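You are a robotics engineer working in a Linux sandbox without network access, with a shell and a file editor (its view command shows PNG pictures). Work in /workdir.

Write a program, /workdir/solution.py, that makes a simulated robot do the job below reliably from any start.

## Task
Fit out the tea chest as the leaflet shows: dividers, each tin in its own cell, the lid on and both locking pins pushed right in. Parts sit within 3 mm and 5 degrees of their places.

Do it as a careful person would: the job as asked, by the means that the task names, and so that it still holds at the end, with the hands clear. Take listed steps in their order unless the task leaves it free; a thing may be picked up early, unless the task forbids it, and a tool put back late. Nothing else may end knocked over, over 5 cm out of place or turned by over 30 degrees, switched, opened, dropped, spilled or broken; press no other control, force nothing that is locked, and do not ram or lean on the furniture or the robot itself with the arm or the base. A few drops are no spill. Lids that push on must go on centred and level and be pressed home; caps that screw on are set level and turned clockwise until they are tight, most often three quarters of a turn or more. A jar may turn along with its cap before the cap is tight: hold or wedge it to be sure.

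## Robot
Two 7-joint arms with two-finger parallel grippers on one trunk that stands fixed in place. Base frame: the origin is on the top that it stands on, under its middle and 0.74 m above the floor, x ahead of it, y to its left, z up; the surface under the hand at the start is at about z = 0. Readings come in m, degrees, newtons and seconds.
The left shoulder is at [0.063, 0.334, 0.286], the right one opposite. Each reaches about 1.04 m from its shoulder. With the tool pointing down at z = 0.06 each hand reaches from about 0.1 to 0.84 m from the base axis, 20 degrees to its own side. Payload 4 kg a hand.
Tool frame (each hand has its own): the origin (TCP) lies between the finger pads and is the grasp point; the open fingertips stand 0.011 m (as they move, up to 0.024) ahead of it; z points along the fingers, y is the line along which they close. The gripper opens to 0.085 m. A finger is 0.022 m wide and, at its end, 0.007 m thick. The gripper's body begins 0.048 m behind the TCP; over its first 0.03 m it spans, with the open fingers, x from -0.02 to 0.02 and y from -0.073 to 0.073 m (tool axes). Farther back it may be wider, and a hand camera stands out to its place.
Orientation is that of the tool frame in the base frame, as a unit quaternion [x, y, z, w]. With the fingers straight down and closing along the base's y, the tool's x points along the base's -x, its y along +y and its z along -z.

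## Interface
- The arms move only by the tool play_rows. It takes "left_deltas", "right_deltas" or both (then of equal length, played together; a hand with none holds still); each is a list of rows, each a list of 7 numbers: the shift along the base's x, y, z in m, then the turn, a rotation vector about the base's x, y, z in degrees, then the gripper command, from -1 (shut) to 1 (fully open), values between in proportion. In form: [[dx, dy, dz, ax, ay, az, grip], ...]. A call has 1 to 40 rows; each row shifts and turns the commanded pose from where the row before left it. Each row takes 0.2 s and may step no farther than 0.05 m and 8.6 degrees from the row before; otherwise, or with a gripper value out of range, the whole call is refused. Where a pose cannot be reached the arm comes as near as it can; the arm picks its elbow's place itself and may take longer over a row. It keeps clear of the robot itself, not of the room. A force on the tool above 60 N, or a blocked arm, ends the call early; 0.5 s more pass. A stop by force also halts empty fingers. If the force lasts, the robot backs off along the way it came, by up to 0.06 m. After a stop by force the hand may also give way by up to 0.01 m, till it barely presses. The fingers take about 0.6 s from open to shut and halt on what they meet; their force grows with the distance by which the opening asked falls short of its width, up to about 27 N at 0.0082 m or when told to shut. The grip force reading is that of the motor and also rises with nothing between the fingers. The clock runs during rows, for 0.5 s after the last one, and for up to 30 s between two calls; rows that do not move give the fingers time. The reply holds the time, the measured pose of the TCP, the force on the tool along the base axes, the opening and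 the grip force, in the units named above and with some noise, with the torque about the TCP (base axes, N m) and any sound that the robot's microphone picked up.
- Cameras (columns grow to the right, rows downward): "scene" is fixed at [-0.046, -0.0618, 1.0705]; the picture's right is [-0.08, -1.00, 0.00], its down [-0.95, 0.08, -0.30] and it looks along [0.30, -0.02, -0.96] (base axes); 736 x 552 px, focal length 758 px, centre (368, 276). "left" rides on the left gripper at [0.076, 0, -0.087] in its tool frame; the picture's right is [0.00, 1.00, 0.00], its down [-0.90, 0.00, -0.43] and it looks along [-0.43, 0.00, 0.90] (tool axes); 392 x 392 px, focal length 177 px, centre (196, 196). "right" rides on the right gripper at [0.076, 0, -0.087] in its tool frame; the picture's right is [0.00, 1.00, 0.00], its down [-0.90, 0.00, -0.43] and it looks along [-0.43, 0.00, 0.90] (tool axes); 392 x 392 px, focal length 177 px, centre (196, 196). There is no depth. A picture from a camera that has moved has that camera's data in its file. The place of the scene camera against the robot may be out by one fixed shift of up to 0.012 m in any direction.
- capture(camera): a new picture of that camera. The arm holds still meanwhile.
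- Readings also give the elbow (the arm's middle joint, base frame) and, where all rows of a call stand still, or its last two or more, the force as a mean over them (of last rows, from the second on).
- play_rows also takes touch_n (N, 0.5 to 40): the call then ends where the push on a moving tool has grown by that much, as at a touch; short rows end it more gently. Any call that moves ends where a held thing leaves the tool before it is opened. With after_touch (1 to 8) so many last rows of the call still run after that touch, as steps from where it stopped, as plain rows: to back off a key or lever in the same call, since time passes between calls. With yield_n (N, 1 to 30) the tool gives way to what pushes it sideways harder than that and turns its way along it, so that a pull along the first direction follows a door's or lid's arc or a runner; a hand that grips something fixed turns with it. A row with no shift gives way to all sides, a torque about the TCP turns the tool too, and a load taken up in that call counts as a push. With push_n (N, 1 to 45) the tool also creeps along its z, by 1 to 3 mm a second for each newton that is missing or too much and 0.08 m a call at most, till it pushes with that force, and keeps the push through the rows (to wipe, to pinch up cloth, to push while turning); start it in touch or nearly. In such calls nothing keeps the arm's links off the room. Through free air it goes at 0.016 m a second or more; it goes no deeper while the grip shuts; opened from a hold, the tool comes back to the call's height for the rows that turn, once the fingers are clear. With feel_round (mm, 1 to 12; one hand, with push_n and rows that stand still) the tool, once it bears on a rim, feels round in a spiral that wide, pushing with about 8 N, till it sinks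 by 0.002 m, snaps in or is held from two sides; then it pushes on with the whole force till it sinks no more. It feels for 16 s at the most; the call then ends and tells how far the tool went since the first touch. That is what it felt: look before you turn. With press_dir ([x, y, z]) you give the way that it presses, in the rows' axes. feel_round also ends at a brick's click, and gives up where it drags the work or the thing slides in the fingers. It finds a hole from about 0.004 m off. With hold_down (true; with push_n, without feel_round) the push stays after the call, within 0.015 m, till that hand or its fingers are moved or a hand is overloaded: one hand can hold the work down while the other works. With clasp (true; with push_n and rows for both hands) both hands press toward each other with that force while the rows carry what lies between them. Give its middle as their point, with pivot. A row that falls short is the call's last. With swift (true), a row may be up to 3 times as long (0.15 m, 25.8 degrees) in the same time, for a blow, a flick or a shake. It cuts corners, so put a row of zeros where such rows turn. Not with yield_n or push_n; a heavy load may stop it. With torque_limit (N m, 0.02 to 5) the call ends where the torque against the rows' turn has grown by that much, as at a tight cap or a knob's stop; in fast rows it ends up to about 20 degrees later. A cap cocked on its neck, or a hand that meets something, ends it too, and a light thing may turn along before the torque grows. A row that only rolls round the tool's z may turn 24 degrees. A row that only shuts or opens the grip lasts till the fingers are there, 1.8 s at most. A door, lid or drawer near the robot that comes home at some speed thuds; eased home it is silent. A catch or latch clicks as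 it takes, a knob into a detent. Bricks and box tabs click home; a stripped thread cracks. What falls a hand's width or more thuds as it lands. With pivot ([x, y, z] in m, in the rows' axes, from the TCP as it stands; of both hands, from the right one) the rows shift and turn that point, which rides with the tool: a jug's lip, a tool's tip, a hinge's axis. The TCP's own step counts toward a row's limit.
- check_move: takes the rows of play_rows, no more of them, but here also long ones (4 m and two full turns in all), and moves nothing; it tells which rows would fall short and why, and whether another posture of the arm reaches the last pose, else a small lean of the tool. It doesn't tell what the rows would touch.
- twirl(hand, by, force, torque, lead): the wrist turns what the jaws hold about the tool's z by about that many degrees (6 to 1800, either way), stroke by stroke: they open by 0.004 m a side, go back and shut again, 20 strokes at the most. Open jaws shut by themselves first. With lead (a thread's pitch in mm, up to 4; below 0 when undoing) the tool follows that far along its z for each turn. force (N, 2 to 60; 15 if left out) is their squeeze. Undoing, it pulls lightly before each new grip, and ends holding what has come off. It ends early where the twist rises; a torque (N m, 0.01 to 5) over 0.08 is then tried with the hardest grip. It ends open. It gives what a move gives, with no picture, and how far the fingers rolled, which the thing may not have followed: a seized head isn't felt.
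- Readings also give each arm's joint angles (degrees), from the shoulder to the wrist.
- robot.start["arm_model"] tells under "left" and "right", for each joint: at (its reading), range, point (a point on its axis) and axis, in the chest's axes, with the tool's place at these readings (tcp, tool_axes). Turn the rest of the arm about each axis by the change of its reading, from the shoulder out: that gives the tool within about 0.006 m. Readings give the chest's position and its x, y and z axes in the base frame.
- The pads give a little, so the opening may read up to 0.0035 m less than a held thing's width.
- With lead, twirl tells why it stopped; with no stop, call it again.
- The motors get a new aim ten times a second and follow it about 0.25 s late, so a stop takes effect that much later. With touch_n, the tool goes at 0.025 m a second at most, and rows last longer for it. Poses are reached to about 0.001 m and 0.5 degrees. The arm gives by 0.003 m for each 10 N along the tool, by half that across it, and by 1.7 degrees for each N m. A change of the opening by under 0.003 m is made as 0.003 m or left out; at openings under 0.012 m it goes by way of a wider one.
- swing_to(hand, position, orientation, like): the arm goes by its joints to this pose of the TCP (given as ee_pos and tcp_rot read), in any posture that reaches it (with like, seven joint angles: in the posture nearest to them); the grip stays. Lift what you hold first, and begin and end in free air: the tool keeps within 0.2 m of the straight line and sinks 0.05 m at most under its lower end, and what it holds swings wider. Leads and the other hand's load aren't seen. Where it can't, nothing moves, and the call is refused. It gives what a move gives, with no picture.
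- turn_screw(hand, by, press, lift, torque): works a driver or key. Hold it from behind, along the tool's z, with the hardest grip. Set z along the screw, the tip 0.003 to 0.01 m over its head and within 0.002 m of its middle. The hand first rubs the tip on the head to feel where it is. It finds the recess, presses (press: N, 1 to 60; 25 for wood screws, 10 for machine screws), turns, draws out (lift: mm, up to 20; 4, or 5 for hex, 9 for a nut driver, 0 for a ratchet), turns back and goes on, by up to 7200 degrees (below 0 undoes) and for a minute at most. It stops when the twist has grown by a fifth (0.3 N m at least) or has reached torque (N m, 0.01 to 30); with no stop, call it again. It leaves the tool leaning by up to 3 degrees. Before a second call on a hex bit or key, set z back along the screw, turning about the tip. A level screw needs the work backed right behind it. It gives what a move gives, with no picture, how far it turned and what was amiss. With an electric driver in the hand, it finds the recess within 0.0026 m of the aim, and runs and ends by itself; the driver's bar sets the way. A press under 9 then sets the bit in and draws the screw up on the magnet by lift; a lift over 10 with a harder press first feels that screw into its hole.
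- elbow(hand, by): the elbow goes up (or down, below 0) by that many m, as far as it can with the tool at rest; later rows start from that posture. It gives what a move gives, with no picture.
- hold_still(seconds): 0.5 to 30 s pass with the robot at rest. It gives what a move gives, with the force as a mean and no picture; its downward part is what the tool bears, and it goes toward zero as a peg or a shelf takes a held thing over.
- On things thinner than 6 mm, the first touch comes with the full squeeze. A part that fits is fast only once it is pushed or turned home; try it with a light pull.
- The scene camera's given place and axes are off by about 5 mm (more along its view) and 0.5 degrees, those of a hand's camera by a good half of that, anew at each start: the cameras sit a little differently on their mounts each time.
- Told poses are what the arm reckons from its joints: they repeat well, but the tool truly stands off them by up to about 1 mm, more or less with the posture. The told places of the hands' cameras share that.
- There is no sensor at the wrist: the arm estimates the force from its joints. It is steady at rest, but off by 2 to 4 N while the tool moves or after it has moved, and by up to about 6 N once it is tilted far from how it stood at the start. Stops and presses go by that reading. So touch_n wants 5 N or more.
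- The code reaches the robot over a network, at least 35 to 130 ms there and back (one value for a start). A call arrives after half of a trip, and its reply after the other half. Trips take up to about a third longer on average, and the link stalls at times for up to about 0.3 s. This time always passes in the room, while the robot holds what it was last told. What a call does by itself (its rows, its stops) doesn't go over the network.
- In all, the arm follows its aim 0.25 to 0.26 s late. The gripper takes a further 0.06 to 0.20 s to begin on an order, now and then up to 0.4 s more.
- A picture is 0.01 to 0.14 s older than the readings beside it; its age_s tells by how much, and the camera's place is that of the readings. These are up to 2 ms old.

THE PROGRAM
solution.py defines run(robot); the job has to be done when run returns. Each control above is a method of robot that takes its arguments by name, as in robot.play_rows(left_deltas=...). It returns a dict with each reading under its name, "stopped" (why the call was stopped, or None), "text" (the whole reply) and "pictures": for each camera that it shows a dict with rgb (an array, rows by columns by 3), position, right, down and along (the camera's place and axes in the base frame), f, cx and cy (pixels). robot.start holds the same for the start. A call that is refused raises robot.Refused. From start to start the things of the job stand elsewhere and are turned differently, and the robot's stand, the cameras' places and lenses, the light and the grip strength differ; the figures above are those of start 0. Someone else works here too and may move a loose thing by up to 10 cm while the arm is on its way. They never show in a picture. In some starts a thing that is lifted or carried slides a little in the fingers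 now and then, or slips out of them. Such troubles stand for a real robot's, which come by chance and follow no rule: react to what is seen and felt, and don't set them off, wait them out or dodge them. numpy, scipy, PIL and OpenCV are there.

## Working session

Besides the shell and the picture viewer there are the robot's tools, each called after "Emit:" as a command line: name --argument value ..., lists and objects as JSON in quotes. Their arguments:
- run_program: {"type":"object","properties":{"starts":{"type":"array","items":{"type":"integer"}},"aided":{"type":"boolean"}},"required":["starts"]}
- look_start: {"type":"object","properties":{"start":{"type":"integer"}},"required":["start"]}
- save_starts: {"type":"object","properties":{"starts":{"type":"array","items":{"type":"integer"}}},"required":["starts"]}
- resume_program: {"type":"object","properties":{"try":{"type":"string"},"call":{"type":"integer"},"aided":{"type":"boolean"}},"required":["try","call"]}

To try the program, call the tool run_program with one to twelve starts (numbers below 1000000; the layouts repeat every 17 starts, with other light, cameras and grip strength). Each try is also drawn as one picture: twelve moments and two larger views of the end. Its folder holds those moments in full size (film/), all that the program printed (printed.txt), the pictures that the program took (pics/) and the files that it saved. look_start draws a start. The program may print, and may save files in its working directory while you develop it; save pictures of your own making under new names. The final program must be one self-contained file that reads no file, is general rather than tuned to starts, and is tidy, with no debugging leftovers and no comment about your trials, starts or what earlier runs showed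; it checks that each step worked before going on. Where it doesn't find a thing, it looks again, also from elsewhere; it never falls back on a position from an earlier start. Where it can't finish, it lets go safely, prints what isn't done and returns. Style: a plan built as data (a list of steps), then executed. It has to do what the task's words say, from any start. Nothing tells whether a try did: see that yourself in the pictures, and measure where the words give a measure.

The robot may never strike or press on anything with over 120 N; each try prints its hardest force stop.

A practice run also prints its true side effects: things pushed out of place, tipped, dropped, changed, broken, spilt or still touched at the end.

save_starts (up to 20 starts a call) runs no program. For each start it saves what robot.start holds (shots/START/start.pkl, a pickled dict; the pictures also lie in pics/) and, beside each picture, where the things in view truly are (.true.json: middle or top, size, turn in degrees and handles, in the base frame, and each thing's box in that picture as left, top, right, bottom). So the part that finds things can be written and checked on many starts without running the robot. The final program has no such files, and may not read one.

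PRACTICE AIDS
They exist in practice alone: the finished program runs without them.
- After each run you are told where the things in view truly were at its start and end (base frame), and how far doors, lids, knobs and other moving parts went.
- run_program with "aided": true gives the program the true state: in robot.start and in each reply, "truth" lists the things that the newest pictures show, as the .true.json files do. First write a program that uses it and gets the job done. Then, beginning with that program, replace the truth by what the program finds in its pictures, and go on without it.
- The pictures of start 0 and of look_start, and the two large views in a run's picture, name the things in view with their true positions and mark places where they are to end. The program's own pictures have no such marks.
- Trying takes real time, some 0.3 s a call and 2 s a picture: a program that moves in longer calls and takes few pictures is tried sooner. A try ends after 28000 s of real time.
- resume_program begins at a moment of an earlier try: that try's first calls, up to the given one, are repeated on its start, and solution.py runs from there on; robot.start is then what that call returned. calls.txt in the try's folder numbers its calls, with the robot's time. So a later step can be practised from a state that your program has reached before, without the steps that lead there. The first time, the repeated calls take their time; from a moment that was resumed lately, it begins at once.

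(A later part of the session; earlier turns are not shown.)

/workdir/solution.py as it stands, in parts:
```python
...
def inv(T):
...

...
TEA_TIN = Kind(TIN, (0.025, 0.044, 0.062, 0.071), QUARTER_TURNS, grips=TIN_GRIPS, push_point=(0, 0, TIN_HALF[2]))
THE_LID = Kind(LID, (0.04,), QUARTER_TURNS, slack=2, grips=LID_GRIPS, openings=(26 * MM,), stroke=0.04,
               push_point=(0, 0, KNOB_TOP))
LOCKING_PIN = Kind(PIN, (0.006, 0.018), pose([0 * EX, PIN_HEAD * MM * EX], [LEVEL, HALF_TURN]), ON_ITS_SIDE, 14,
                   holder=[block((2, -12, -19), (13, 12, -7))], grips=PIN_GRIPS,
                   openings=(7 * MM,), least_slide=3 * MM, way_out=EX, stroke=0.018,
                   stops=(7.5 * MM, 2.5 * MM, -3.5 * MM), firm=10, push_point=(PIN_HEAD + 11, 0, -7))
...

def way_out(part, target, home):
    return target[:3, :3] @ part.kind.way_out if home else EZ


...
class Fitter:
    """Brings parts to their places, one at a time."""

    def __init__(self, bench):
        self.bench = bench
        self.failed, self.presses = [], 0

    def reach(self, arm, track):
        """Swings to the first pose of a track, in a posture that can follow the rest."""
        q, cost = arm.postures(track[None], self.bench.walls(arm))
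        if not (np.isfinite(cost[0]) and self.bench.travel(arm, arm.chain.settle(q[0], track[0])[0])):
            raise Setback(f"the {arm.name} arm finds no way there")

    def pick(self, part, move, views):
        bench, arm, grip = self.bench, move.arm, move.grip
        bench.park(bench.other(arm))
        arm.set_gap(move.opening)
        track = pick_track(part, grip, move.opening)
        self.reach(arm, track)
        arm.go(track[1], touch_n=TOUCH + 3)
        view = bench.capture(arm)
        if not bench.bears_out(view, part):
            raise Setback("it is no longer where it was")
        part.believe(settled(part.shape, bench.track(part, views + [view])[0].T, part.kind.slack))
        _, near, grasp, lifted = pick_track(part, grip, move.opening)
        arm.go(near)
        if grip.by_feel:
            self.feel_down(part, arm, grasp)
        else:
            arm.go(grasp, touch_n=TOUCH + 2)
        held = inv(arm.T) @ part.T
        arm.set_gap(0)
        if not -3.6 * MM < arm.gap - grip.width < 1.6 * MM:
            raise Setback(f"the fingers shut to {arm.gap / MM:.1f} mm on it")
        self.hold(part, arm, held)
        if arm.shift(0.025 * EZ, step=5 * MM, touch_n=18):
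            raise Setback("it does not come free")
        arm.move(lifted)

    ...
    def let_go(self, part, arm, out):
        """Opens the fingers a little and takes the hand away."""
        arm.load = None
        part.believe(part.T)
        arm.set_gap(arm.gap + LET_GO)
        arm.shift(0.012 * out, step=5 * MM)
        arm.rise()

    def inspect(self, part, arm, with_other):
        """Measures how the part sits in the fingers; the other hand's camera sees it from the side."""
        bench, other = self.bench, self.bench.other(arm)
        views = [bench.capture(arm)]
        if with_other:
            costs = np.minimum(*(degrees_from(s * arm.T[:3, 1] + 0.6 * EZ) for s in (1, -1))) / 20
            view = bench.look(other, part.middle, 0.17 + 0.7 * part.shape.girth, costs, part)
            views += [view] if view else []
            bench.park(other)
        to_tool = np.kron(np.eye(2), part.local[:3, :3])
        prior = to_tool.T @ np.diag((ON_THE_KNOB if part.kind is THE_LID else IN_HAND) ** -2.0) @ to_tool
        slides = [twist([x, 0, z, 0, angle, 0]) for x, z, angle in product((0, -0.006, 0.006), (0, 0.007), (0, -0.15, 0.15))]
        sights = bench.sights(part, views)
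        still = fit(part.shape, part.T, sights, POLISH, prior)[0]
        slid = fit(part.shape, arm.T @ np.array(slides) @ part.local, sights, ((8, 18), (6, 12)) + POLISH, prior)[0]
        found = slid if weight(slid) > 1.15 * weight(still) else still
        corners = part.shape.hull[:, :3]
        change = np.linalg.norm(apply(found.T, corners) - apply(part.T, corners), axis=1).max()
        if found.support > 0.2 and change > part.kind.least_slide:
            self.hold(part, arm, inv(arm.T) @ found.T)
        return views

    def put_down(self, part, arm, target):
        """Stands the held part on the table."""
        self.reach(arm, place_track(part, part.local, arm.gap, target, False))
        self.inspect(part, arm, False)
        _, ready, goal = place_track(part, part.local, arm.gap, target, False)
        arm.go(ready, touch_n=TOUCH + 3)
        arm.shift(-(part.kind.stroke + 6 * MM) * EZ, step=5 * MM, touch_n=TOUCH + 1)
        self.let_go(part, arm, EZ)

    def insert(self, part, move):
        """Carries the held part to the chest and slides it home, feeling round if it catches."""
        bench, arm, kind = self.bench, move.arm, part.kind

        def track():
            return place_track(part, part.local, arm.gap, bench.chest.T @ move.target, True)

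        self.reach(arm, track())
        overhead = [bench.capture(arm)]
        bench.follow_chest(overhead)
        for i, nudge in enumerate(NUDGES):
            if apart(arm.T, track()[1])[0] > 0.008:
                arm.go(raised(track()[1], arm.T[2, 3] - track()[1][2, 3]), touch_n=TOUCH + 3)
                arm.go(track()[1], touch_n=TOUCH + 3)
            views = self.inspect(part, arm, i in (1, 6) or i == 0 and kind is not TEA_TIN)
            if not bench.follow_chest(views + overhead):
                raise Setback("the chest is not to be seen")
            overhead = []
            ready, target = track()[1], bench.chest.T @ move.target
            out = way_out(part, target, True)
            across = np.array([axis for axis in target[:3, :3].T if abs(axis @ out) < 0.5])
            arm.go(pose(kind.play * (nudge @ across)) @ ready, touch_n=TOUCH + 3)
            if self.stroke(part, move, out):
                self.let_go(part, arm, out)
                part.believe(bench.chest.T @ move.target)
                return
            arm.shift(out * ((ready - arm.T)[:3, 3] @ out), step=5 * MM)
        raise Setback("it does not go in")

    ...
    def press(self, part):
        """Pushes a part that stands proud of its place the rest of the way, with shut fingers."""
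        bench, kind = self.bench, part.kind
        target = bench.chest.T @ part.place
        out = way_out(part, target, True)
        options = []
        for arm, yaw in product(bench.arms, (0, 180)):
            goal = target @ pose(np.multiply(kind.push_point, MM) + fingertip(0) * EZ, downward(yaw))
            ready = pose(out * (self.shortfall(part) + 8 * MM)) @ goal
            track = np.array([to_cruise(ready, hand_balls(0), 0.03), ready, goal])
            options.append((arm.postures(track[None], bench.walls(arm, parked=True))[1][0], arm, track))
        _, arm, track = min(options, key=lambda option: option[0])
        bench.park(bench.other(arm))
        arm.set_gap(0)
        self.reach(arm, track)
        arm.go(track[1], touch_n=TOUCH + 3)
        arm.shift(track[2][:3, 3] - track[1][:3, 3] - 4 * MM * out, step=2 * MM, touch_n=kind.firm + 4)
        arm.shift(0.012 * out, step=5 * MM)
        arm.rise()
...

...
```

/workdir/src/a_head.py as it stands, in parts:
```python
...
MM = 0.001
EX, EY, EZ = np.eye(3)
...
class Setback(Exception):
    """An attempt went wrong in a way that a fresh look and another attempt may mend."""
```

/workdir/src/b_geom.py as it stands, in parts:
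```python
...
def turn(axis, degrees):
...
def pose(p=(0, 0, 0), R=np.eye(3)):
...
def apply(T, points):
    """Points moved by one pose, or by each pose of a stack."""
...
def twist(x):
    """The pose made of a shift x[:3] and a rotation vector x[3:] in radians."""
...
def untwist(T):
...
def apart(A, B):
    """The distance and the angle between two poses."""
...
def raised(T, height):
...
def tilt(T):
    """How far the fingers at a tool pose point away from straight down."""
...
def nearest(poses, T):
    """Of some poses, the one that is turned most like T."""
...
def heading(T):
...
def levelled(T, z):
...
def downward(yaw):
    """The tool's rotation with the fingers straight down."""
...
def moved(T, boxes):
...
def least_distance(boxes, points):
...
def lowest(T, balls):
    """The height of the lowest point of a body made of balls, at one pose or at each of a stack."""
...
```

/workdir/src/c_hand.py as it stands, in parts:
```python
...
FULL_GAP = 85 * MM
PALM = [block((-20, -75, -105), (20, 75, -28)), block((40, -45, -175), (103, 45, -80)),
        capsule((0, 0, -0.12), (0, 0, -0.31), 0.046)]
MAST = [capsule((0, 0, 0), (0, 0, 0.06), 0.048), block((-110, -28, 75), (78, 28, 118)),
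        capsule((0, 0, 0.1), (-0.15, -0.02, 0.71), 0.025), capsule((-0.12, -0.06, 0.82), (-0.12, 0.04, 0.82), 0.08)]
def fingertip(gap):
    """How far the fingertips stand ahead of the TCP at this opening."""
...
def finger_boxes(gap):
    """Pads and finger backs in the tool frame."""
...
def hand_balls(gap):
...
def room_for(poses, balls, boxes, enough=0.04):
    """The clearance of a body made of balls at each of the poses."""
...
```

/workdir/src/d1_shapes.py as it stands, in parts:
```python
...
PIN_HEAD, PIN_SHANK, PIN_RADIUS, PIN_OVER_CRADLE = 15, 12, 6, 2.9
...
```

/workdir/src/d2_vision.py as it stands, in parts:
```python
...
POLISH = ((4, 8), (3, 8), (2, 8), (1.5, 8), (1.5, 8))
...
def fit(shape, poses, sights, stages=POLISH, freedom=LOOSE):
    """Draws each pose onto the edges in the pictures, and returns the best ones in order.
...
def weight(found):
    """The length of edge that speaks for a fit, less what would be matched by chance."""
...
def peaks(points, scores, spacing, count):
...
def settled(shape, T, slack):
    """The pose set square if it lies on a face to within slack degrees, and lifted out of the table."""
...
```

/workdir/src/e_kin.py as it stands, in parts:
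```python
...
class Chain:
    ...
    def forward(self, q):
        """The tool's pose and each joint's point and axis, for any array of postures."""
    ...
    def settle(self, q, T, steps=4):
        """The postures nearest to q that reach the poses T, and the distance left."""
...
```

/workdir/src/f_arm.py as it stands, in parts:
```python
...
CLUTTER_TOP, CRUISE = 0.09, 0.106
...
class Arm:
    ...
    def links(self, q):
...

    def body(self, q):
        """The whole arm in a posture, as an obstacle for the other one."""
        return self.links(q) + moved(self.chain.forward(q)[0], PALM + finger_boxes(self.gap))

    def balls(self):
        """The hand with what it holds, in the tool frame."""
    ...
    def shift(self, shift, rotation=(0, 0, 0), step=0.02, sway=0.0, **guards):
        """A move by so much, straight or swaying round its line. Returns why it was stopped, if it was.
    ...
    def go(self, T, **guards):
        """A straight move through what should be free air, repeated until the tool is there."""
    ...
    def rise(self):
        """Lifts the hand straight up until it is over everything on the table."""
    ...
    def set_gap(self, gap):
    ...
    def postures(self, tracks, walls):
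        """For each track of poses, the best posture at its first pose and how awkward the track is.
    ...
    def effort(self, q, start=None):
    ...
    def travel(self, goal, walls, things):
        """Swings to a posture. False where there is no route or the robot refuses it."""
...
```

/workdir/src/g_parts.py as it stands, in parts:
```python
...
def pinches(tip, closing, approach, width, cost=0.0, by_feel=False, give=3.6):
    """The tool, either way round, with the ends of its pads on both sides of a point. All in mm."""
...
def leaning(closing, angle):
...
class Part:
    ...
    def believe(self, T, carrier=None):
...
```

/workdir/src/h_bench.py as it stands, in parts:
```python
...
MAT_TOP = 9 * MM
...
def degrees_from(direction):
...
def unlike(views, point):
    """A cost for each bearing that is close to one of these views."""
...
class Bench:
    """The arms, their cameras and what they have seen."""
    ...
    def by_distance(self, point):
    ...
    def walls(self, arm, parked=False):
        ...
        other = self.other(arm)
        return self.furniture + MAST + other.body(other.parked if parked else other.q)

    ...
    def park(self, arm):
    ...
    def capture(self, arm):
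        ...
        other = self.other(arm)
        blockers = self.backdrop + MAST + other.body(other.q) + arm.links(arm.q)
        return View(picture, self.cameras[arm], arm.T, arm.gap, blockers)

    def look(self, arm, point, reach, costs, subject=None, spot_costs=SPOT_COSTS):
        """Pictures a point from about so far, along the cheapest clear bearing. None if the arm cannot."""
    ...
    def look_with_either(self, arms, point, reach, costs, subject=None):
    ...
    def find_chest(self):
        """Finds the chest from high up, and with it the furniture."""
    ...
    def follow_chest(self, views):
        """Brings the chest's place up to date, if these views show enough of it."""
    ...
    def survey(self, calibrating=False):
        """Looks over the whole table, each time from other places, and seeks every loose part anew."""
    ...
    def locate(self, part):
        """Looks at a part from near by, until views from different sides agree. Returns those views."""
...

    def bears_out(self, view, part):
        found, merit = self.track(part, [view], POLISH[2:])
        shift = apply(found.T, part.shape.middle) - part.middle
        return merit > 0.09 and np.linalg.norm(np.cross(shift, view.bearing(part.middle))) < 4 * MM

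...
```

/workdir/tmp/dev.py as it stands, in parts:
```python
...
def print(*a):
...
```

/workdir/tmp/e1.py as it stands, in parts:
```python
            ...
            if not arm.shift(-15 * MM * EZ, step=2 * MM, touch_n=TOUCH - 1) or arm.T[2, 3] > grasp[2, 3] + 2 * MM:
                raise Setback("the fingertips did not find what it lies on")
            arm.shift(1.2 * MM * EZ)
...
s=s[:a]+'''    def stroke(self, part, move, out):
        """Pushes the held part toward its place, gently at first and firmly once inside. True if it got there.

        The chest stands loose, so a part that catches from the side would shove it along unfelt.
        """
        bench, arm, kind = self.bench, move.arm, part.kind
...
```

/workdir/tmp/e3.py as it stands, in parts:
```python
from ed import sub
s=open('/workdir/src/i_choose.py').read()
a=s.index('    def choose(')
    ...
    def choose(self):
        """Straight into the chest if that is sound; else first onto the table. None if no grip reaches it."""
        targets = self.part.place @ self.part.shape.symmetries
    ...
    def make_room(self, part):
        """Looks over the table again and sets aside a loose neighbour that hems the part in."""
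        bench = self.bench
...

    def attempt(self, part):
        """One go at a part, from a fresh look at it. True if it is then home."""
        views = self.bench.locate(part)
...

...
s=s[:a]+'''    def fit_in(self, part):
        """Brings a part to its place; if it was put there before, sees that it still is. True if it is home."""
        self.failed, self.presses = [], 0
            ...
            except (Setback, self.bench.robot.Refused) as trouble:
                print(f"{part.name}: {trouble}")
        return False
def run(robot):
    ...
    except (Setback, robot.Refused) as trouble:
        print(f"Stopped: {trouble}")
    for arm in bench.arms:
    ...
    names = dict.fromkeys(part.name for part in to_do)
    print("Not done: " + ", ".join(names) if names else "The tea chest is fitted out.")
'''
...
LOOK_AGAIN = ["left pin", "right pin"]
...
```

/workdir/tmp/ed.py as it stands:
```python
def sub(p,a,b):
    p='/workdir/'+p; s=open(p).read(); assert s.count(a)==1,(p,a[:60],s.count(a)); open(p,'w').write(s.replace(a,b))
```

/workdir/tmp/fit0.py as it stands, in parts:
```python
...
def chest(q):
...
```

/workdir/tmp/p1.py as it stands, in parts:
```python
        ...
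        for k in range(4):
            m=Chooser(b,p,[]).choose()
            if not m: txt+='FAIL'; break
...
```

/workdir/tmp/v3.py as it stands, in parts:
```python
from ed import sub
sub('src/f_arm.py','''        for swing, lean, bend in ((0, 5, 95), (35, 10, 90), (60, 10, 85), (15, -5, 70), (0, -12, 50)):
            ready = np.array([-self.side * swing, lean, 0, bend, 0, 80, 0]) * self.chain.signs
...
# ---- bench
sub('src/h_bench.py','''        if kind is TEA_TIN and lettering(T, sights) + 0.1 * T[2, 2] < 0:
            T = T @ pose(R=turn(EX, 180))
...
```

```bash
cd /workdir && cat > src/i_choose.py <<'E'


# ---------------------------------------------------------------- choosing arm, grip and goal

# A target at home is in the chest's frame. With an onward move, the target is where the other hand takes over.
Move = namedtuple("Move", "cost arm grip opening target home drop onward", defaults=(0.0, None))
Option = namedtuple("Option", "cost q size", defaults=(np.inf, None, 0.0))
APPROACH = 0.04
LET_GO = 10 * MM
SELF_CLEARANCE = 9 * MM
MEETING_POINTS = ((0.3, 0, 0.18), (0.36, 0, 0.22))


def to_cruise(T, balls, least=0.0):
    return raised(T, max(least, CRUISE - lowest(T, balls)))


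def load_balls(part, held):
    """A part that is held at a pose, as balls in the tool frame."""
    return np.c_[apply(held, part.shape.hull[:, :3]), part.shape.hull[:, 3]]


def with_load(part, held, gap):
    return np.vstack([hand_balls(gap), load_balls(part, held)])


def pick_track(part, T, grip, opening):
    """Tool poses for a part at T: over it, just short of it, at it, and with it lifted."""
    grasp = T @ grip.T
    near = grasp @ pose(-APPROACH * EZ)
    return np.array([to_cruise(near, hand_balls(opening)), near, grasp,
                     to_cruise(grasp, with_load(part, inv(grip.T), grip.width), 0.06)])


def way_out(part, target, home):
    return target[:3, :3] @ part.kind.way_out if home else EZ


def place_track(part, held, width, target, home):
    """Tool poses with a part in the hand: over its target, ready for the last stroke, and there."""
    goal = target @ inv(held)
    ready = pose(way_out(part, target, home) * part.kind.stroke) @ goal
    return np.array([to_cruise(ready, with_load(part, held, width)), ready, goal])


def rough_grips(part):
    """Grips from above that suit a part's outline as it lies, whatever its faces. They serve to move it aside."""
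    surface = apply(part.T, part.shape.edges.points)
    reach = np.abs(part.shape.hull[:, 0]).max()
    grips = []
    for along, yaw, lean in product((0, -0.6, 0.6) if reach > 0.04 else (0,), range(0, 180, 15), (0, 20, -20, 40, -40)):
        centre, closing = apply(part.T, part.shape.middle + along * reach * EX), turn(EZ, yaw) @ EY
        approach = leaning(closing, lean)
        x, y, z = np.array([np.cross(closing, approach), closing, approach]) @ (surface - centre).T / MM
        y, z = y[np.abs(x) < 11], z[np.abs(x) < 11]
        if len(y) and np.ptp(y) < 70:
            tip = centre / MM + closing * (y.min() + y.max()) / 2 + approach * min(z.max(), 8)
            for grip in pinches(tip, closing, approach, np.ptp(y), np.ptp(y) / 25 + abs(along), True, np.ptp(y) - 3):
                short = surface[:, 2].min() - lowest(grip.T, hand_balls(grip.width))
                grips.append(grip._replace(T=inv(part.T) @ raised(grip.T, max(0, short))))
    return grips


def meeting_poses(giver, first, second):
    """Poses of a part in the air between the arms at which each of two grips leans toward its own arm."""
    sides = [(0, giver.side, 1), (0, -giver.side, 1)]
    R = Rotation.align_vectors(sides, [-first.T[:3, 2], -second.T[:3, 2]])[0].as_matrix()
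    return [pose(point, turn(EZ, yaw) @ R) for point in MEETING_POINTS for yaw in (0, 30, -30)]


class Chooser:
    """Weighs the ways of taking one part as it lies now. Grips that have failed count against it."""

    def __init__(self, bench, part, failed=()):
        self.bench, self.part, self.failed = bench, part, failed
        self.walls = {arm: bench.walls(arm, parked=True) for arm in bench.arms}
        self.picks = {}

    @staticmethod
    def follow(arm, track, gap, walls):
        """How awkward a track is for an arm, and the posture to begin it in."""
        q, cost = arm.postures(track[None], walls)
        room = room_for(track, hand_balls(gap), walls + arm.column).min() if np.isfinite(cost[0]) else 0
        return Option(cost[0] + max(0, 0.02 - room) / 0.006, q[0]) if room > SELF_CLEARANCE else Option()

    def picking(self, arm, grip):
        """The option of taking the part so; its size is the opening to come with."""
        key = arm, grip.T.tobytes()
        if key not in self.picks:
            option, grasp = self.weigh_pick(arm, grip), self.part.T @ grip.T
            again = [apart(grasp, tried) for used, tried in self.failed if used is arm]
            penalty = sum(1.8 if length < 0.008 and angle < 10 else 0.4 for length, angle in again)
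            self.picks[key] = option._replace(cost=option.cost + penalty)
        return self.picks[key]

    def weigh_pick(self, arm, grip):
        part = self.part
        floor = min(MAT_TOP + MM, lowest(part.T, part.shape.hull) - 2.5 * MM if grip.by_feel else np.inf)
        if lowest(part.T @ grip.T, hand_balls(grip.width)) < floor:
            return Option()
        others = self.bench.things(*[other for other in self.bench.parts if other.name == part.name])
        things = others + part.boxes + self.bench.fixtures
        options = [Option()]
        for i, extra in enumerate(part.kind.openings):
            opening = min(grip.width + extra, FULL_GAP)
            track = pick_track(part, part.T, grip, opening)
            coming = room_for(track[2] @ pose(np.outer([0, -0.012, -0.025, -0.04], EZ)), hand_balls(opening), things)
            going = room_for(raised(track[2], np.array([0.015, 0.035])), hand_balls(grip.width), others)
            room = min(coming.min(), going.min() + 3 * MM)
            if room > 2 * MM:
                cost, q, _ = self.follow(arm, track, opening, self.walls[arm])
                options.append(Option(cost + 0.3 * i + max(0, 7 * MM - room) / (3 * MM), q, opening))
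                if room > 7 * MM:
                    break
        return min(options, key=lambda option: option.cost)

    def placing(self, arm, grip, target, home):
        """The option of setting the part down so; its size is how far above the goal the fingers have room to open."""
        part = self.part
        target = self.bench.chest.T @ target if home else target
        track = place_track(part, inv(grip.T), grip.width, target, home)
        if not home and not grip.by_feel and lowest(track[2], hand_balls(grip.width)) < MAT_TOP + MM:
            return Option()
        cost, q, _ = self.follow(arm, track, grip.width + LET_GO, self.walls[arm])
        if np.isfinite(cost):
            things = self.bench.things(part)
            for drop in np.arange(0, 23 if home and part.kind is TEA_TIN else 1, 2) * MM:
                poses = pose(np.outer(drop + np.array([0, 0.012, 0.03]), way_out(part, target, home))) @ track[2]
                if all(room_for(poses, hand_balls(gap), things).min() > MM for gap in (grip.width + LET_GO, grip.width)):
                    return Option(cost + (drop > 0) + drop / (6 * MM), q, drop)
        return Option()

    def lean_costs(self, grips, targets, home):
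        """What it costs that the fingers lean: for each grip as it is taken, and at each target."""
        tools = np.array([grip.T for grip in grips])
        taken = tilt(self.part.T @ tools)
        placed = tilt((self.bench.chest.T @ targets if home else targets)[None] @ tools[:, None])
        return (np.where(taken > 78, np.inf, [grip.cost for grip in grips] + (taken / 40) ** 2 + taken / 100),
                np.where(placed > (35 if home else 78), np.inf, (placed / (20 if home else 45)) ** 2 + placed / 100))

    def best(self, grips, targets, costs, home):
        """The cheapest move to any of the targets, or None."""
        if not (len(grips) and len(targets)):
            return None
        taken, placed = self.lean_costs(grips, targets, home)
        bounds, best = taken[:, None] + placed + costs, None
        for i, j in zip(*np.unravel_index(np.argsort(bounds, None)[:np.isfinite(bounds).sum()], bounds.shape)):
            if best and bounds[i, j] + (0.8 if home else 2.0) > best.cost:
                break
            for arm in self.bench.arms:
                pick = self.picking(arm, grips[i])
                place = self.placing(arm, grips[i], targets[j], home) if np.isfinite(pick.cost) else Option()
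                if np.isfinite(place.cost):
                    cost = bounds[i, j] + pick.cost + place.cost + 0.4 * arm.effort(place.q, pick.q)
                    if not best or cost < best.cost:
                        best = Move(cost, arm, grips[i], pick.size, targets[j], home, place.size)
        return best

    # ---- by way of the table

    def spare_spots(self):
        """Free flat spots that both arms reach well, the best first."""
        bench, part = self.bench, self.part
        room = least_distance(bench.things(part) + bench.fixtures + bench.backdrop + MAST, bench.flat + 0.02 * EZ)
        room -= np.abs(part.shape.hull[:, :2]).max()
        reach = np.array([np.linalg.norm((bench.flat - arm.chain.shoulder)[:, :2], axis=1) for arm in bench.arms])
        scores = 3 + 15 * np.minimum(room, 0.05) - 3 * np.abs(np.clip(reach, 0.34, 0.65) - reach).sum(0)
        return peaks(bench.flat, np.where((room > 0.012) & (bench.flat[:, 0] > 0.05), scores, 0), 0.08, 6)

    def aside(self, grips, rests, most=np.inf):
        """The cheapest move to a spare spot, counting how hard it would be to take the part from there."""
        places = [pose(spot, turn(EZ, yaw)) @ rest
                  for spot in self.spare_spots() for yaw in range(0, 360, 45) for rest in rests]
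        return self.best(grips, np.array(places), np.minimum([self.regrip_cost(T) for T in places], most), False)

    def regrip_cost(self, T):
        """The cost of taking the part from a pose, by a grip from which it can then be set upright."""
        part = copy(self.part)
        part.believe(T)
        later = Chooser(self.bench, part)
        grips = sorted(part.kind.grips, key=lambda grip: grip.cost)
        tools = np.array([grip.T for grip in grips])
        worst = np.maximum(tilt(T @ tools), tilt(tools))
        return min(later.picking(arm, grips[i]).cost for i in np.flatnonzero(worst < worst.min() + 1)[:2]
                   for arm in self.bench.arms)

    def upright_aside(self):
        return self.aside(self.part.kind.grips, self.part.shape.rests[:1])

    def lying_aside(self):
        shape = self.part.shape
        lying = [rest @ way for rest in shape.rests if abs(rest[2, 2]) < 0.01 for way in shape.symmetries]
        return self.aside(self.part.kind.grips, lying) if self.part.kind is TEA_TIN else None

    def roughly_aside(self):
        part = self.part
        as_it_lies = pose(R=part.T[:3, :3])
        return self.aside(rough_grips(part), [raised(as_it_lies, -lowest(as_it_lies, part.shape.hull))], 3)

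    # ---- by way of the other hand

    def by_handover(self, targets):
        """The cheapest way for one hand to take the part and offer it to the other, which fits it. Or None."""
        kind, moves = self.part.kind, []
        taken = self.lean_costs(kind.passing_grips, targets, True)[0]
        placed = self.lean_costs(kind.grips, targets, True)[1]
        for giver in self.bench.arms:
            taker, firsts, seconds = self.bench.other(giver), [], []
            for i in np.flatnonzero(np.isfinite(taken)):
                pick = self.picking(giver, kind.passing_grips[i])
                firsts.append(Move(taken[i] + pick.cost, giver, kind.passing_grips[i], pick.size, None, False))
            for i, j in np.argwhere(np.isfinite(placed)):
                grip = kind.grips[i]
                cost = grip.cost + placed[i, j] + self.placing(taker, grip, targets[j], True).cost
                seconds.append(Move(cost, taker, grip, grip.width + kind.openings[0], targets[j], True))
            for first, second in product(*(sorted(some, key=lambda move: move.cost)[:4] for some in (firsts, seconds))):
                if np.isfinite(first.cost + second.cost):
                    moves += [first._replace(cost=self.meeting_cost(first, second, T), target=T, onward=second)
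                              for T in meeting_poses(giver, first.grip, second.grip)]
        return min((move for move in moves if np.isfinite(move.cost)), key=lambda move: move.cost, default=None)

    def meeting_cost(self, first, second, T):
        giving = self.follow(first.arm, backing(T @ first.grip.T), first.opening, self.walls[first.arm])
        if not np.isfinite(giving.cost):
            return np.inf
        walls = self.bench.furniture + MAST + first.arm.body(giving.q, first.opening)
        taking = self.follow(second.arm, pick_track(self.part, T, second.grip, second.opening)[:3], second.opening, walls)
        return first.cost + giving.cost + taking.cost + second.cost

    def choose(self):
        """Straight into the chest if that is sound; else by a change of grip. None if no grip reaches it."""
        kind = self.part.kind
        targets = self.part.place @ kind.shape.symmetries
        ways = [(0, lambda: self.best(kind.grips, targets, 0, True)),
                (3, lambda: self.by_handover(targets) if kind.passing_grips else self.upright_aside()),
                (7, self.lying_aside), (9, self.roughly_aside)]
        best, least = None, np.inf
        for detour, way in ways:
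            move = way() if least > detour + 4.5 else None
            if move and move.cost + detour < least:
                best, least = move, move.cost + detour
        return best
E
cat > tmp/v4.py <<'E'
from ed import sub
sub('src/i_choose.py','''def way_out(part''','''def backing(T):
    """A tool pose and the one to which the hand backs away from it."""
    return T @ pose(np.outer([0, -0.06], EZ))


def way_out(part''')
sub('src/f_arm.py','''    def body(self, q):
        """The whole arm in a posture, as an obstacle for the other one."""
        return self.links(q) + moved(self.chain.forward(q)[0], PALM + finger_boxes(self.gap))''','''    def body(self, q, gap=FULL_GAP):
        """The whole arm in a posture, as an obstacle for the other one."""
        return self.links(q) + moved(self.chain.forward(q)[0], PALM + finger_boxes(gap))''')
sub('src/h_bench.py','other.body(other.parked if parked else other.q)','other.body(other.parked if parked else other.q, other.gap)')
sub('src/h_bench.py','other.body(other.q) +','other.body(other.q, other.gap) +')
sub('src/h_bench.py','''    def bears_out(self, view, part):
        found, merit = self.track(part, [view], POLISH[2:])
''','''    def bears_out(self, view, part, if_hidden=False):
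        found, merit = self.track(part, [view], POLISH[2:])
        if found.seen < 5000 * part.shape.girth and merit < 0.09:
            return if_hidden
''')
E
python3 tmp/v4.py
cat > src/j_fit.py <<'E'


# ---------------------------------------------------------------- taking, fitting and checking

ATTEMPTS = 14
IN_HAND = np.array([5 * MM, 0.3 * MM, 5 * MM, 0.004, 0.1, 0.005])
ON_THE_KNOB = np.array([4 * MM, 1 * MM, 4 * MM, 0.02, 0.06, 0.06])
SLIDES = twist([(x, 0, z, 0, angle, 0) for x, z, angle in product((0, -0.006, 0.006), (0, 0.008), (0, -0.15, 0.15))])
TOUCH = 7
HOME = 2.6 * MM


class Fitter:
    """Brings parts to their places, one at a time."""

    def __init__(self, bench):
        self.bench = bench
        self.troubles = (Setback, bench.robot.Refused)
        self.failed, self.presses = [], 0

    def reach(self, arm, track):
        """Swings to the first pose of a track, in a posture that can follow the rest."""
        q, cost = arm.postures(track[None], self.bench.walls(arm))
        if not (np.isfinite(cost[0]) and self.bench.travel(arm, arm.chain.settle(q[0], track[0])[0])):
            raise Setback(f"the {arm.name} arm finds no way there")

    # ---- taking and letting go

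    def grasp(self, part, move, views):
        """Comes to a part, takes a last look and shuts the fingers on it."""
        bench, arm, grip = self.bench, move.arm, move.grip
        arm.set_gap(move.opening)
        track = pick_track(part, part.T, grip, move.opening)
        self.reach(arm, track)
        arm.go(track[1], touch_n=TOUCH + 3)
        view = bench.capture(arm)
        if not bench.bears_out(view, part, if_hidden=True):
            raise Setback("it is no longer where it was")
        part.believe(settled(part.shape, bench.track(part, views + [view])[0].T, part.kind.slack), part.carrier)
        _, near, goal, _ = pick_track(part, part.T, grip, move.opening)
        arm.go(near)
        if grip.by_feel:
            self.feel_down(part, arm, grip, goal)
        else:
            arm.go(goal, touch_n=TOUCH + 2)
        arm.set_gap(0)
        if not -grip.give < arm.gap - grip.width < 0.45 * grip.give:
            raise Setback(f"the fingers shut to {arm.gap / MM:.1f} mm on it")
        # The fingers centre the part and square it up.
        off = untwist(inv(part.T @ grip.T) @ arm.T) * (1, 0, 1, 0, 1, 0)
        self.hold(part, arm, inv(grip.T @ twist(off)))

    def feel_down(self, part, arm, grip, goal):
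        """Sets the fingertips on what a part lies on, and lifts them so that they just clear it as they shut."""
        arm.go(raised(goal, 6 * MM), touch_n=TOUCH)
        touched = arm.shift(-14 * MM * EZ, step=2 * MM, touch_n=TOUCH - 1)
        ground = apply(arm.T, fingertip(arm.gap) * EZ)[2]
        if ground > apply(goal, fingertip(grip.width) * EZ)[2] + 3.5 * MM or part.kind is LOCKING_PIN and not touched:
            raise Setback("the fingertips did not find what it lies on")
        if part.kind is LOCKING_PIN:
            cradled = MAT_TOP + 4.5 * MM < ground < MAT_TOP + 9 * MM
            part.believe(levelled(part.T, ground + PIN_OVER_CRADLE * MM if cradled
                                  else lowest(arm.T, hand_balls(arm.gap)) + PIN_RADIUS * MM))
        if touched:
            arm.shift((MM + fingertip(grip.width) - fingertip(arm.gap)) * EZ)

    def hold(self, part, arm, held):
        part.carrier, part.local = arm, held
        arm.load, arm.least_gap = load_balls(part, held), arm.gap - max(2.5 * MM, 0.2 * arm.gap)

    def pick(self, part, move, views):
        arm = move.arm
        self.bench.park(self.bench.other(arm))
        self.grasp(part, move, views)
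        lifted = to_cruise(arm.T, arm.balls(), 0.06)
        if arm.shift(0.025 * EZ, step=5 * MM, touch_n=18):
            raise Setback("it does not come free")
        arm.move(lifted)

    def hand_over(self, part, move):
        """Holds a part out to the other hand, and lets go once that has it."""
        giver = move.arm
        self.reach(giver, backing(move.target @ inv(part.local)))
        self.grasp(part, move.onward, self.inspect(part, giver, park=False))
        giver.load = None
        giver.set_gap(move.opening)
        giver.move(backing(giver.T)[1])
        self.bench.park(giver)

    def let_go(self, part, arm, out):
        """Opens the fingers a little and takes the hand away."""
        arm.load = None
        part.believe(part.T)
        arm.set_gap(arm.gap + LET_GO)
        arm.shift(0.012 * out, step=5 * MM)
        arm.rise()

    def put_down(self, part, arm, target):
        """Stands the held part on the table."""
        track = place_track(part, part.local, arm.gap, target, False)
        self.reach(arm, track)
        arm.go(track[1], touch_n=TOUCH + 3)
        arm.shift(-(part.kind.stroke + 8 * MM) * EZ, step=5 * MM, touch_n=TOUCH + 1)
        self.let_go(part, arm, EZ)

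    # ---- fitting

    def inspect(self, part, arm, park=True):
        """Measures how the part sits in the fingers; the other hand's camera sees it from the side."""
        bench, other = self.bench, self.bench.other(arm)
        views = [bench.capture(arm)]
        costs = np.minimum(*(degrees_from(s * arm.T[:3, 1] + 0.6 * EZ) for s in (1, -1))) / 20
        side = bench.look(other, part.middle, 0.17 + 0.7 * part.shape.girth, costs, part)
        if park:
            bench.park(other)
        arm.shift(np.zeros(3))
        if not side:
            return views
        to_tool = np.kron(np.eye(2), part.local[:3, :3])
        prior = to_tool.T @ np.diag((ON_THE_KNOB if part.kind is THE_LID else IN_HAND) ** -2.0) @ to_tool
        sights = bench.sights(part, views + [side])
        still = fit(part.shape, part.T, sights, POLISH, prior)[0]
        slid = fit(part.shape, arm.T @ SLIDES @ part.local, sights, ((8, 18), (6, 12)) + POLISH, prior)[0]
        found = slid if weight(slid) > 1.15 * weight(still) else still
        if found.support > 0.2:
            self.hold(part, arm, inv(arm.T) @ found.T)
        return views + [side]

    def insert(self, part, move):
        """Carries the held part to the chest and slides it home; if it catches, looks again and sways it in."""
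        bench, arm, kind = self.bench, move.arm, part.kind

        def track():
            return place_track(part, part.local, arm.gap, bench.chest.T @ move.target, True)

        def get_ready():
            ready = track()[1]
            if np.linalg.norm((ready - arm.T)[:2, 3]) > 4 * MM:
                arm.go(raised(ready, max(0, arm.T[2, 3] - ready[2, 3])), touch_n=TOUCH + 3)
            arm.go(ready, touch_n=TOUCH + 3)

        self.reach(arm, track())
        views = [bench.capture(arm)]
        bench.follow_chest(views)
        get_ready()
        for strokes, sway in enumerate(kind.sways):
            views += [bench.capture(arm)] if strokes < kind.blind_strokes else self.inspect(part, arm)
            bench.follow_chest(views)
            get_ready()
            views, start = [], arm.T
            out = way_out(part, bench.chest.T @ move.target, True)
            if self.stroke(part, move, out, sway):
                self.let_go(part, arm, out)
                part.believe(bench.chest.T @ move.target)
                return
            arm.shift(out * ((start - arm.T)[:3, 3] @ out), step=5 * MM)
        raise Setback("it does not go in")

    def stroke(self, part, move, out, sway):
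        """Pushes the held part toward its place, gently at first and firmly once inside. True if it got there.

        The chest stands loose, so a part that catches from the side would shove it along unfelt.
        """
        bench, arm, kind = self.bench, move.arm, part.kind

        def left():
            return (part.T - bench.chest.T @ move.target)[:3, 3] @ out

        def reached(stop):
            if out[2] < 0.5:
                bench.follow_chest([bench.capture(arm)])
            return left() < max(stop + 2.5 * MM, kind.inside + move.drop)

        if sway:
            arm.shift(-out * (left() - kind.mouth[0]), step=2 * MM, touch_n=TOUCH)
            for stop in kind.mouth[1:]:
                arm.shift(-out * (left() - stop), step=0.18 * MM, sway=sway, touch_n=TOUCH + 2)
                if not reached(stop):
                    return False
        stop = move.drop or -2.5 * MM
        if arm.shift(-out * (left() - stop), step=kind.stroke / 15, touch_n=TOUCH) and left() < kind.stroke / 2:
            arm.shift(-out * (max(left() - stop, 0) + 1.5 * MM), step=kind.stroke / 30, touch_n=kind.firm)
        return reached(stop)

    def press(self, part, shortfall):
        """Pushes a part that stands proud of its place the rest of the way, with shut fingers."""
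        bench, kind = self.bench, part.kind
        target = bench.chest.T @ part.place
        out = way_out(part, target, True)
        options = []
        for arm, yaw in product(bench.arms, (0, 180)):
            goal = target @ pose(np.multiply(kind.push_point, MM) + fingertip(0) * EZ, downward(yaw))
            ready = pose(out * (shortfall + 8 * MM)) @ goal
            track = np.array([to_cruise(ready, hand_balls(0), 0.03), ready, goal])
            clear = room_for(ready, hand_balls(0), bench.things(part)) > 0
            options.append((arm.postures(track[None], bench.walls(arm, parked=True))[1][0] + 9 * (not clear), arm, track))
        _, arm, track = min(options, key=lambda option: option[0])
        bench.park(bench.other(arm))
        arm.set_gap(0)
        self.reach(arm, track)
        arm.go(track[1], touch_n=TOUCH + 3)
        arm.shift(track[2][:3, 3] - track[1][:3, 3] - 3 * MM * out, step=1.2 * MM, touch_n=kind.firm + 4)
        arm.shift(0.012 * out, step=5 * MM)
        arm.rise()
        part.believe(target)
        return arm

    # ---- checking

    def shortfall(self, part, views):
        """How far the part stands out of its place, or None if the views do not show it there."""
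        bench, kind = self.bench, part.kind
        target = nearest(bench.chest.T @ part.place @ part.shape.symmetries, part.T)
        offset = apply(inv(target), part.T[:3, 3])
        along = kind.way_out * (offset @ kind.way_out)
        if np.linalg.norm(offset - along) > 0.01 or apart(target, part.T)[1] > 25:
            return None
        sights = bench.sights(part, views)
        found = fit(part.shape, target @ pose(along), sights, POLISH, kind.seated_freedom)[0]
        corners = part.shape.hull[:, :3]
        errors = apply(inv(target) @ found.T, corners) - corners
        proud = errors @ kind.way_out
        aside = np.linalg.norm(errors - np.outer(proud, kind.way_out), axis=1).mean()
        if bench.merit(part, found, sights) < 0.15 or aside > 4.5 * MM or proud.max() > 0.6 * kind.stroke:
            return None
        if proud.max() < HOME:
            part.believe(target, bench.chest)
        else:
            part.believe(found.T)
        return proud.max()

    def confirm(self, part, arm=None):
        """Sees from two sides whether the part is home; an arm that has just left it gives the first view."""
        bench, middle = self.bench, part.middle
        arms = [arm, bench.other(arm)] if arm else bench.by_distance(middle)
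        views = [bench.capture(arm)] if arm else []
        sideways = np.minimum(*(degrees_from(s * part.T[:3, 1] + 1.2 * EZ) for s in (1, -1))) / 25
        while len(views) < 2:
            views.append(bench.look_with_either(arms, middle, 0.18, unlike(views, middle) + sideways, part))
        if part is not bench.lid:
            bench.follow_chest(views)
        part.believe(part.T)
        self.shortfall(part, views)
        return part.carrier is bench.chest

    # ---- attempts

    def carry(self, part, move, views):
        """Takes a part and brings it to the move's target. Returns the move that ended it."""
        tried, refuge = (move.arm, part.T @ move.grip.T), part.T
        try:
            self.pick(part, move, views)
            if move.onward:
                self.hand_over(part, move)
                move, refuge = move.onward, None
            if move.home:
                self.insert(part, move)
            else:
                self.put_down(part, move.arm, move.target)
            return move
        except self.troubles:
            self.failed.append(tried)
            self.recover(part, refuge)
            raise

    def recover(self, part, refuge):
        """Leaves the hands empty and clear; what one still holds goes back to the table."""
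        bench, holder = self.bench, part.carrier
        for arm in bench.arms:
            if (arm is not holder or arm.load is None) and np.linalg.norm(arm.T[:3, 3] - part.middle) < 0.15:
                arm.load = None
                arm.set_gap(max(arm.opening, arm.gap + LET_GO * (arm.opening == 0)))
                arm.shift(-0.03 * arm.T[:3, 2], touch_n=TOUCH + 3)
                arm.rise()
        if holder in bench.arms and holder.load is not None:
            if refuge is None or tilt(refuge @ inv(part.local)) > 80:
                spots = Chooser(bench, part).spare_spots() or [part.middle * (1, 1, 0)]
                refuge = pose(spots[0], turn(EZ, heading(part.T))) @ part.shape.rests[0]
            with suppress(*self.troubles):
                bench.park(bench.other(holder))
                holder.rise()
                self.put_down(part, holder, refuge)
            with suppress(Slipped):
                if holder.load is not None:
                    holder.shift(-lowest(holder.T, holder.balls()) * EZ, step=5 * MM, touch_n=TOUCH + 1)
                    self.let_go(part, holder, EZ)
        if part.carrier in bench.arms:
            part.believe(raised(part.T, -lowest(part.T, part.shape.hull)))

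    def make_room(self, part):
        """Looks over the table again and sets aside a loose neighbour that hems the part in."""
        bench = self.bench
        bench.survey()
        if not part.boxes or Chooser(bench, part, self.failed).choose():
            return
        surface = apply(part.T, part.shape.hull[:, :3])
        gaps = {other: least_distance(other.boxes, surface).min() for other in bench.parts
                if other is not part and other.carrier is None}
        for other in sorted((other for other in gaps if gaps[other] < 0.04), key=gaps.get):
            views = bench.locate(other)
            move = Chooser(bench, other).upright_aside()
            if move:
                self.carry(other, move, views)
                return
        raise Setback("no grip reaches it")

    def attempt(self, part):
        """One go at a part, from a fresh look at it. True if it is then home."""
        bench = self.bench
        if part.carrier is bench.chest and self.confirm(part):
            return True
        views = bench.locate(part)
        shortfall = self.shortfall(part, views)
        if part.carrier is bench.chest:
            return True
        if shortfall is not None and self.presses < 3:
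            self.presses += 1
            return self.confirm(part, self.press(part, shortfall))
        move = Chooser(bench, part, self.failed).choose()
        if not move:
            self.make_room(part)
            return False
        move = self.carry(part, move, views)
        return move.home and self.confirm(part, move.arm)

    def fit_in(self, part):
        """Brings a part to its place; if it was put there before, sees that it still is. True if it is home."""
        self.failed, self.presses = [], 0
        for _ in range(ATTEMPTS):
            try:
                if self.attempt(part):
                    return True
            except self.troubles as trouble:
                print(f"{part.name}: {trouble}")
        return False


def run(robot):
    bench = Bench(robot)
    fitter = Fitter(bench)
    to_do = bench.parts + [part for part in bench.parts if part.name in LOOK_AGAIN]
    try:
        bench.find_chest()
        bench.survey(calibrating=True)
        while to_do and fitter.fit_in(to_do[0]):
            to_do.pop(0)
    except fitter.troubles as trouble:
        print(f"Stopped: {trouble}")
    for arm in bench.arms:
        with suppress(*fitter.troubles):
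            bench.park(arm)
    names = dict.fromkeys(part.name for part in to_do)
    print("Not done: " + ", ".join(names) if names else "The tea chest is fitted out.")
E
sed -i 's/Chooser(b,p,\[\])/Chooser(b,p)/' tmp/p1.py; python3 tmp/p1.py 1 0 4 8 14 15 16
```

```text
0 17s map:L15/15 map:L15/15 map:L15/15 map:R0/0 red:R0/0 yel:R0/0 blu:L0/0>L45/45>R0/0 gre:R0/0 ora:R0/0 bla:R30/30>R0/0d10 pur:L0/0 pin:L0/0 whi:R15/15d14(5) wal:R0/0 ivo:R0/0 ivo:R10/18
4 9s map:L15/15 map:L0/0 map:L0/0 map:L0/0 red:R0/0 yel:L15/15 blu:R0/0 gre:R0/0 ora:R32/30(5) bla:L34/45>L0/0d12 pur:L15/15d14(7) pin:L0/0 whi:R15/15d14(6) wal:L0/0 ivo:R0/0 ivo:L0/0
8 14s map:L30/15>R15/0 map:L0/0 map:L0/0 map:L0/0 red:R0/0 yel:R15/15 blu:R0/0 gre:R0/0 ora:R30/60(7)>L0/0 bla:R30/30>L0/0d12 pur:L33/75(8)>L0/0 pin:L24/15 whi:R15/15d14(6) wal:R0/0 ivo:R0/0 ivo:R10/18
14 4s map:R15/15 map:R0/0 map:R0/0 map:R0/0 red:R0/0 yel:R0/0 blu:R0/0 gre:R0/0 ora:L0/0 bla:R15/15d14(6) pur:L0/0 pin:L0/0 whi:R15/15d14(5) wal:L0/0 ivo:R0/0 ivo:R0/0
15 19s map:L15/15 map:L15/15 map:L15/15 map:R0/0 red:R15/75(7)>L0/0 yel:R0/0 blu:L0/0 gre:L0/0>L45/45>L0/0 ora:R0/0 bla:R45/45>R0/0d10 pur:L0/0 pin:L0/0 whi:L30/30>L0/0d10 wal:R0/0 ivo:R0/0 ivo:R10/18
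16 10s map:L15/15 map:L15/15 map:R0/0 map:R0/0 red:R0/0 yel:R0/0 blu:L29/15 gre:L15/15 ora:R0/0 bla:R18/15d14(6) pur:R45/45(6)>L0/0 pin:L0/0 whi:R15/15d14(5) wal:L0/0 ivo:R0/0 ivo:R10/18
```

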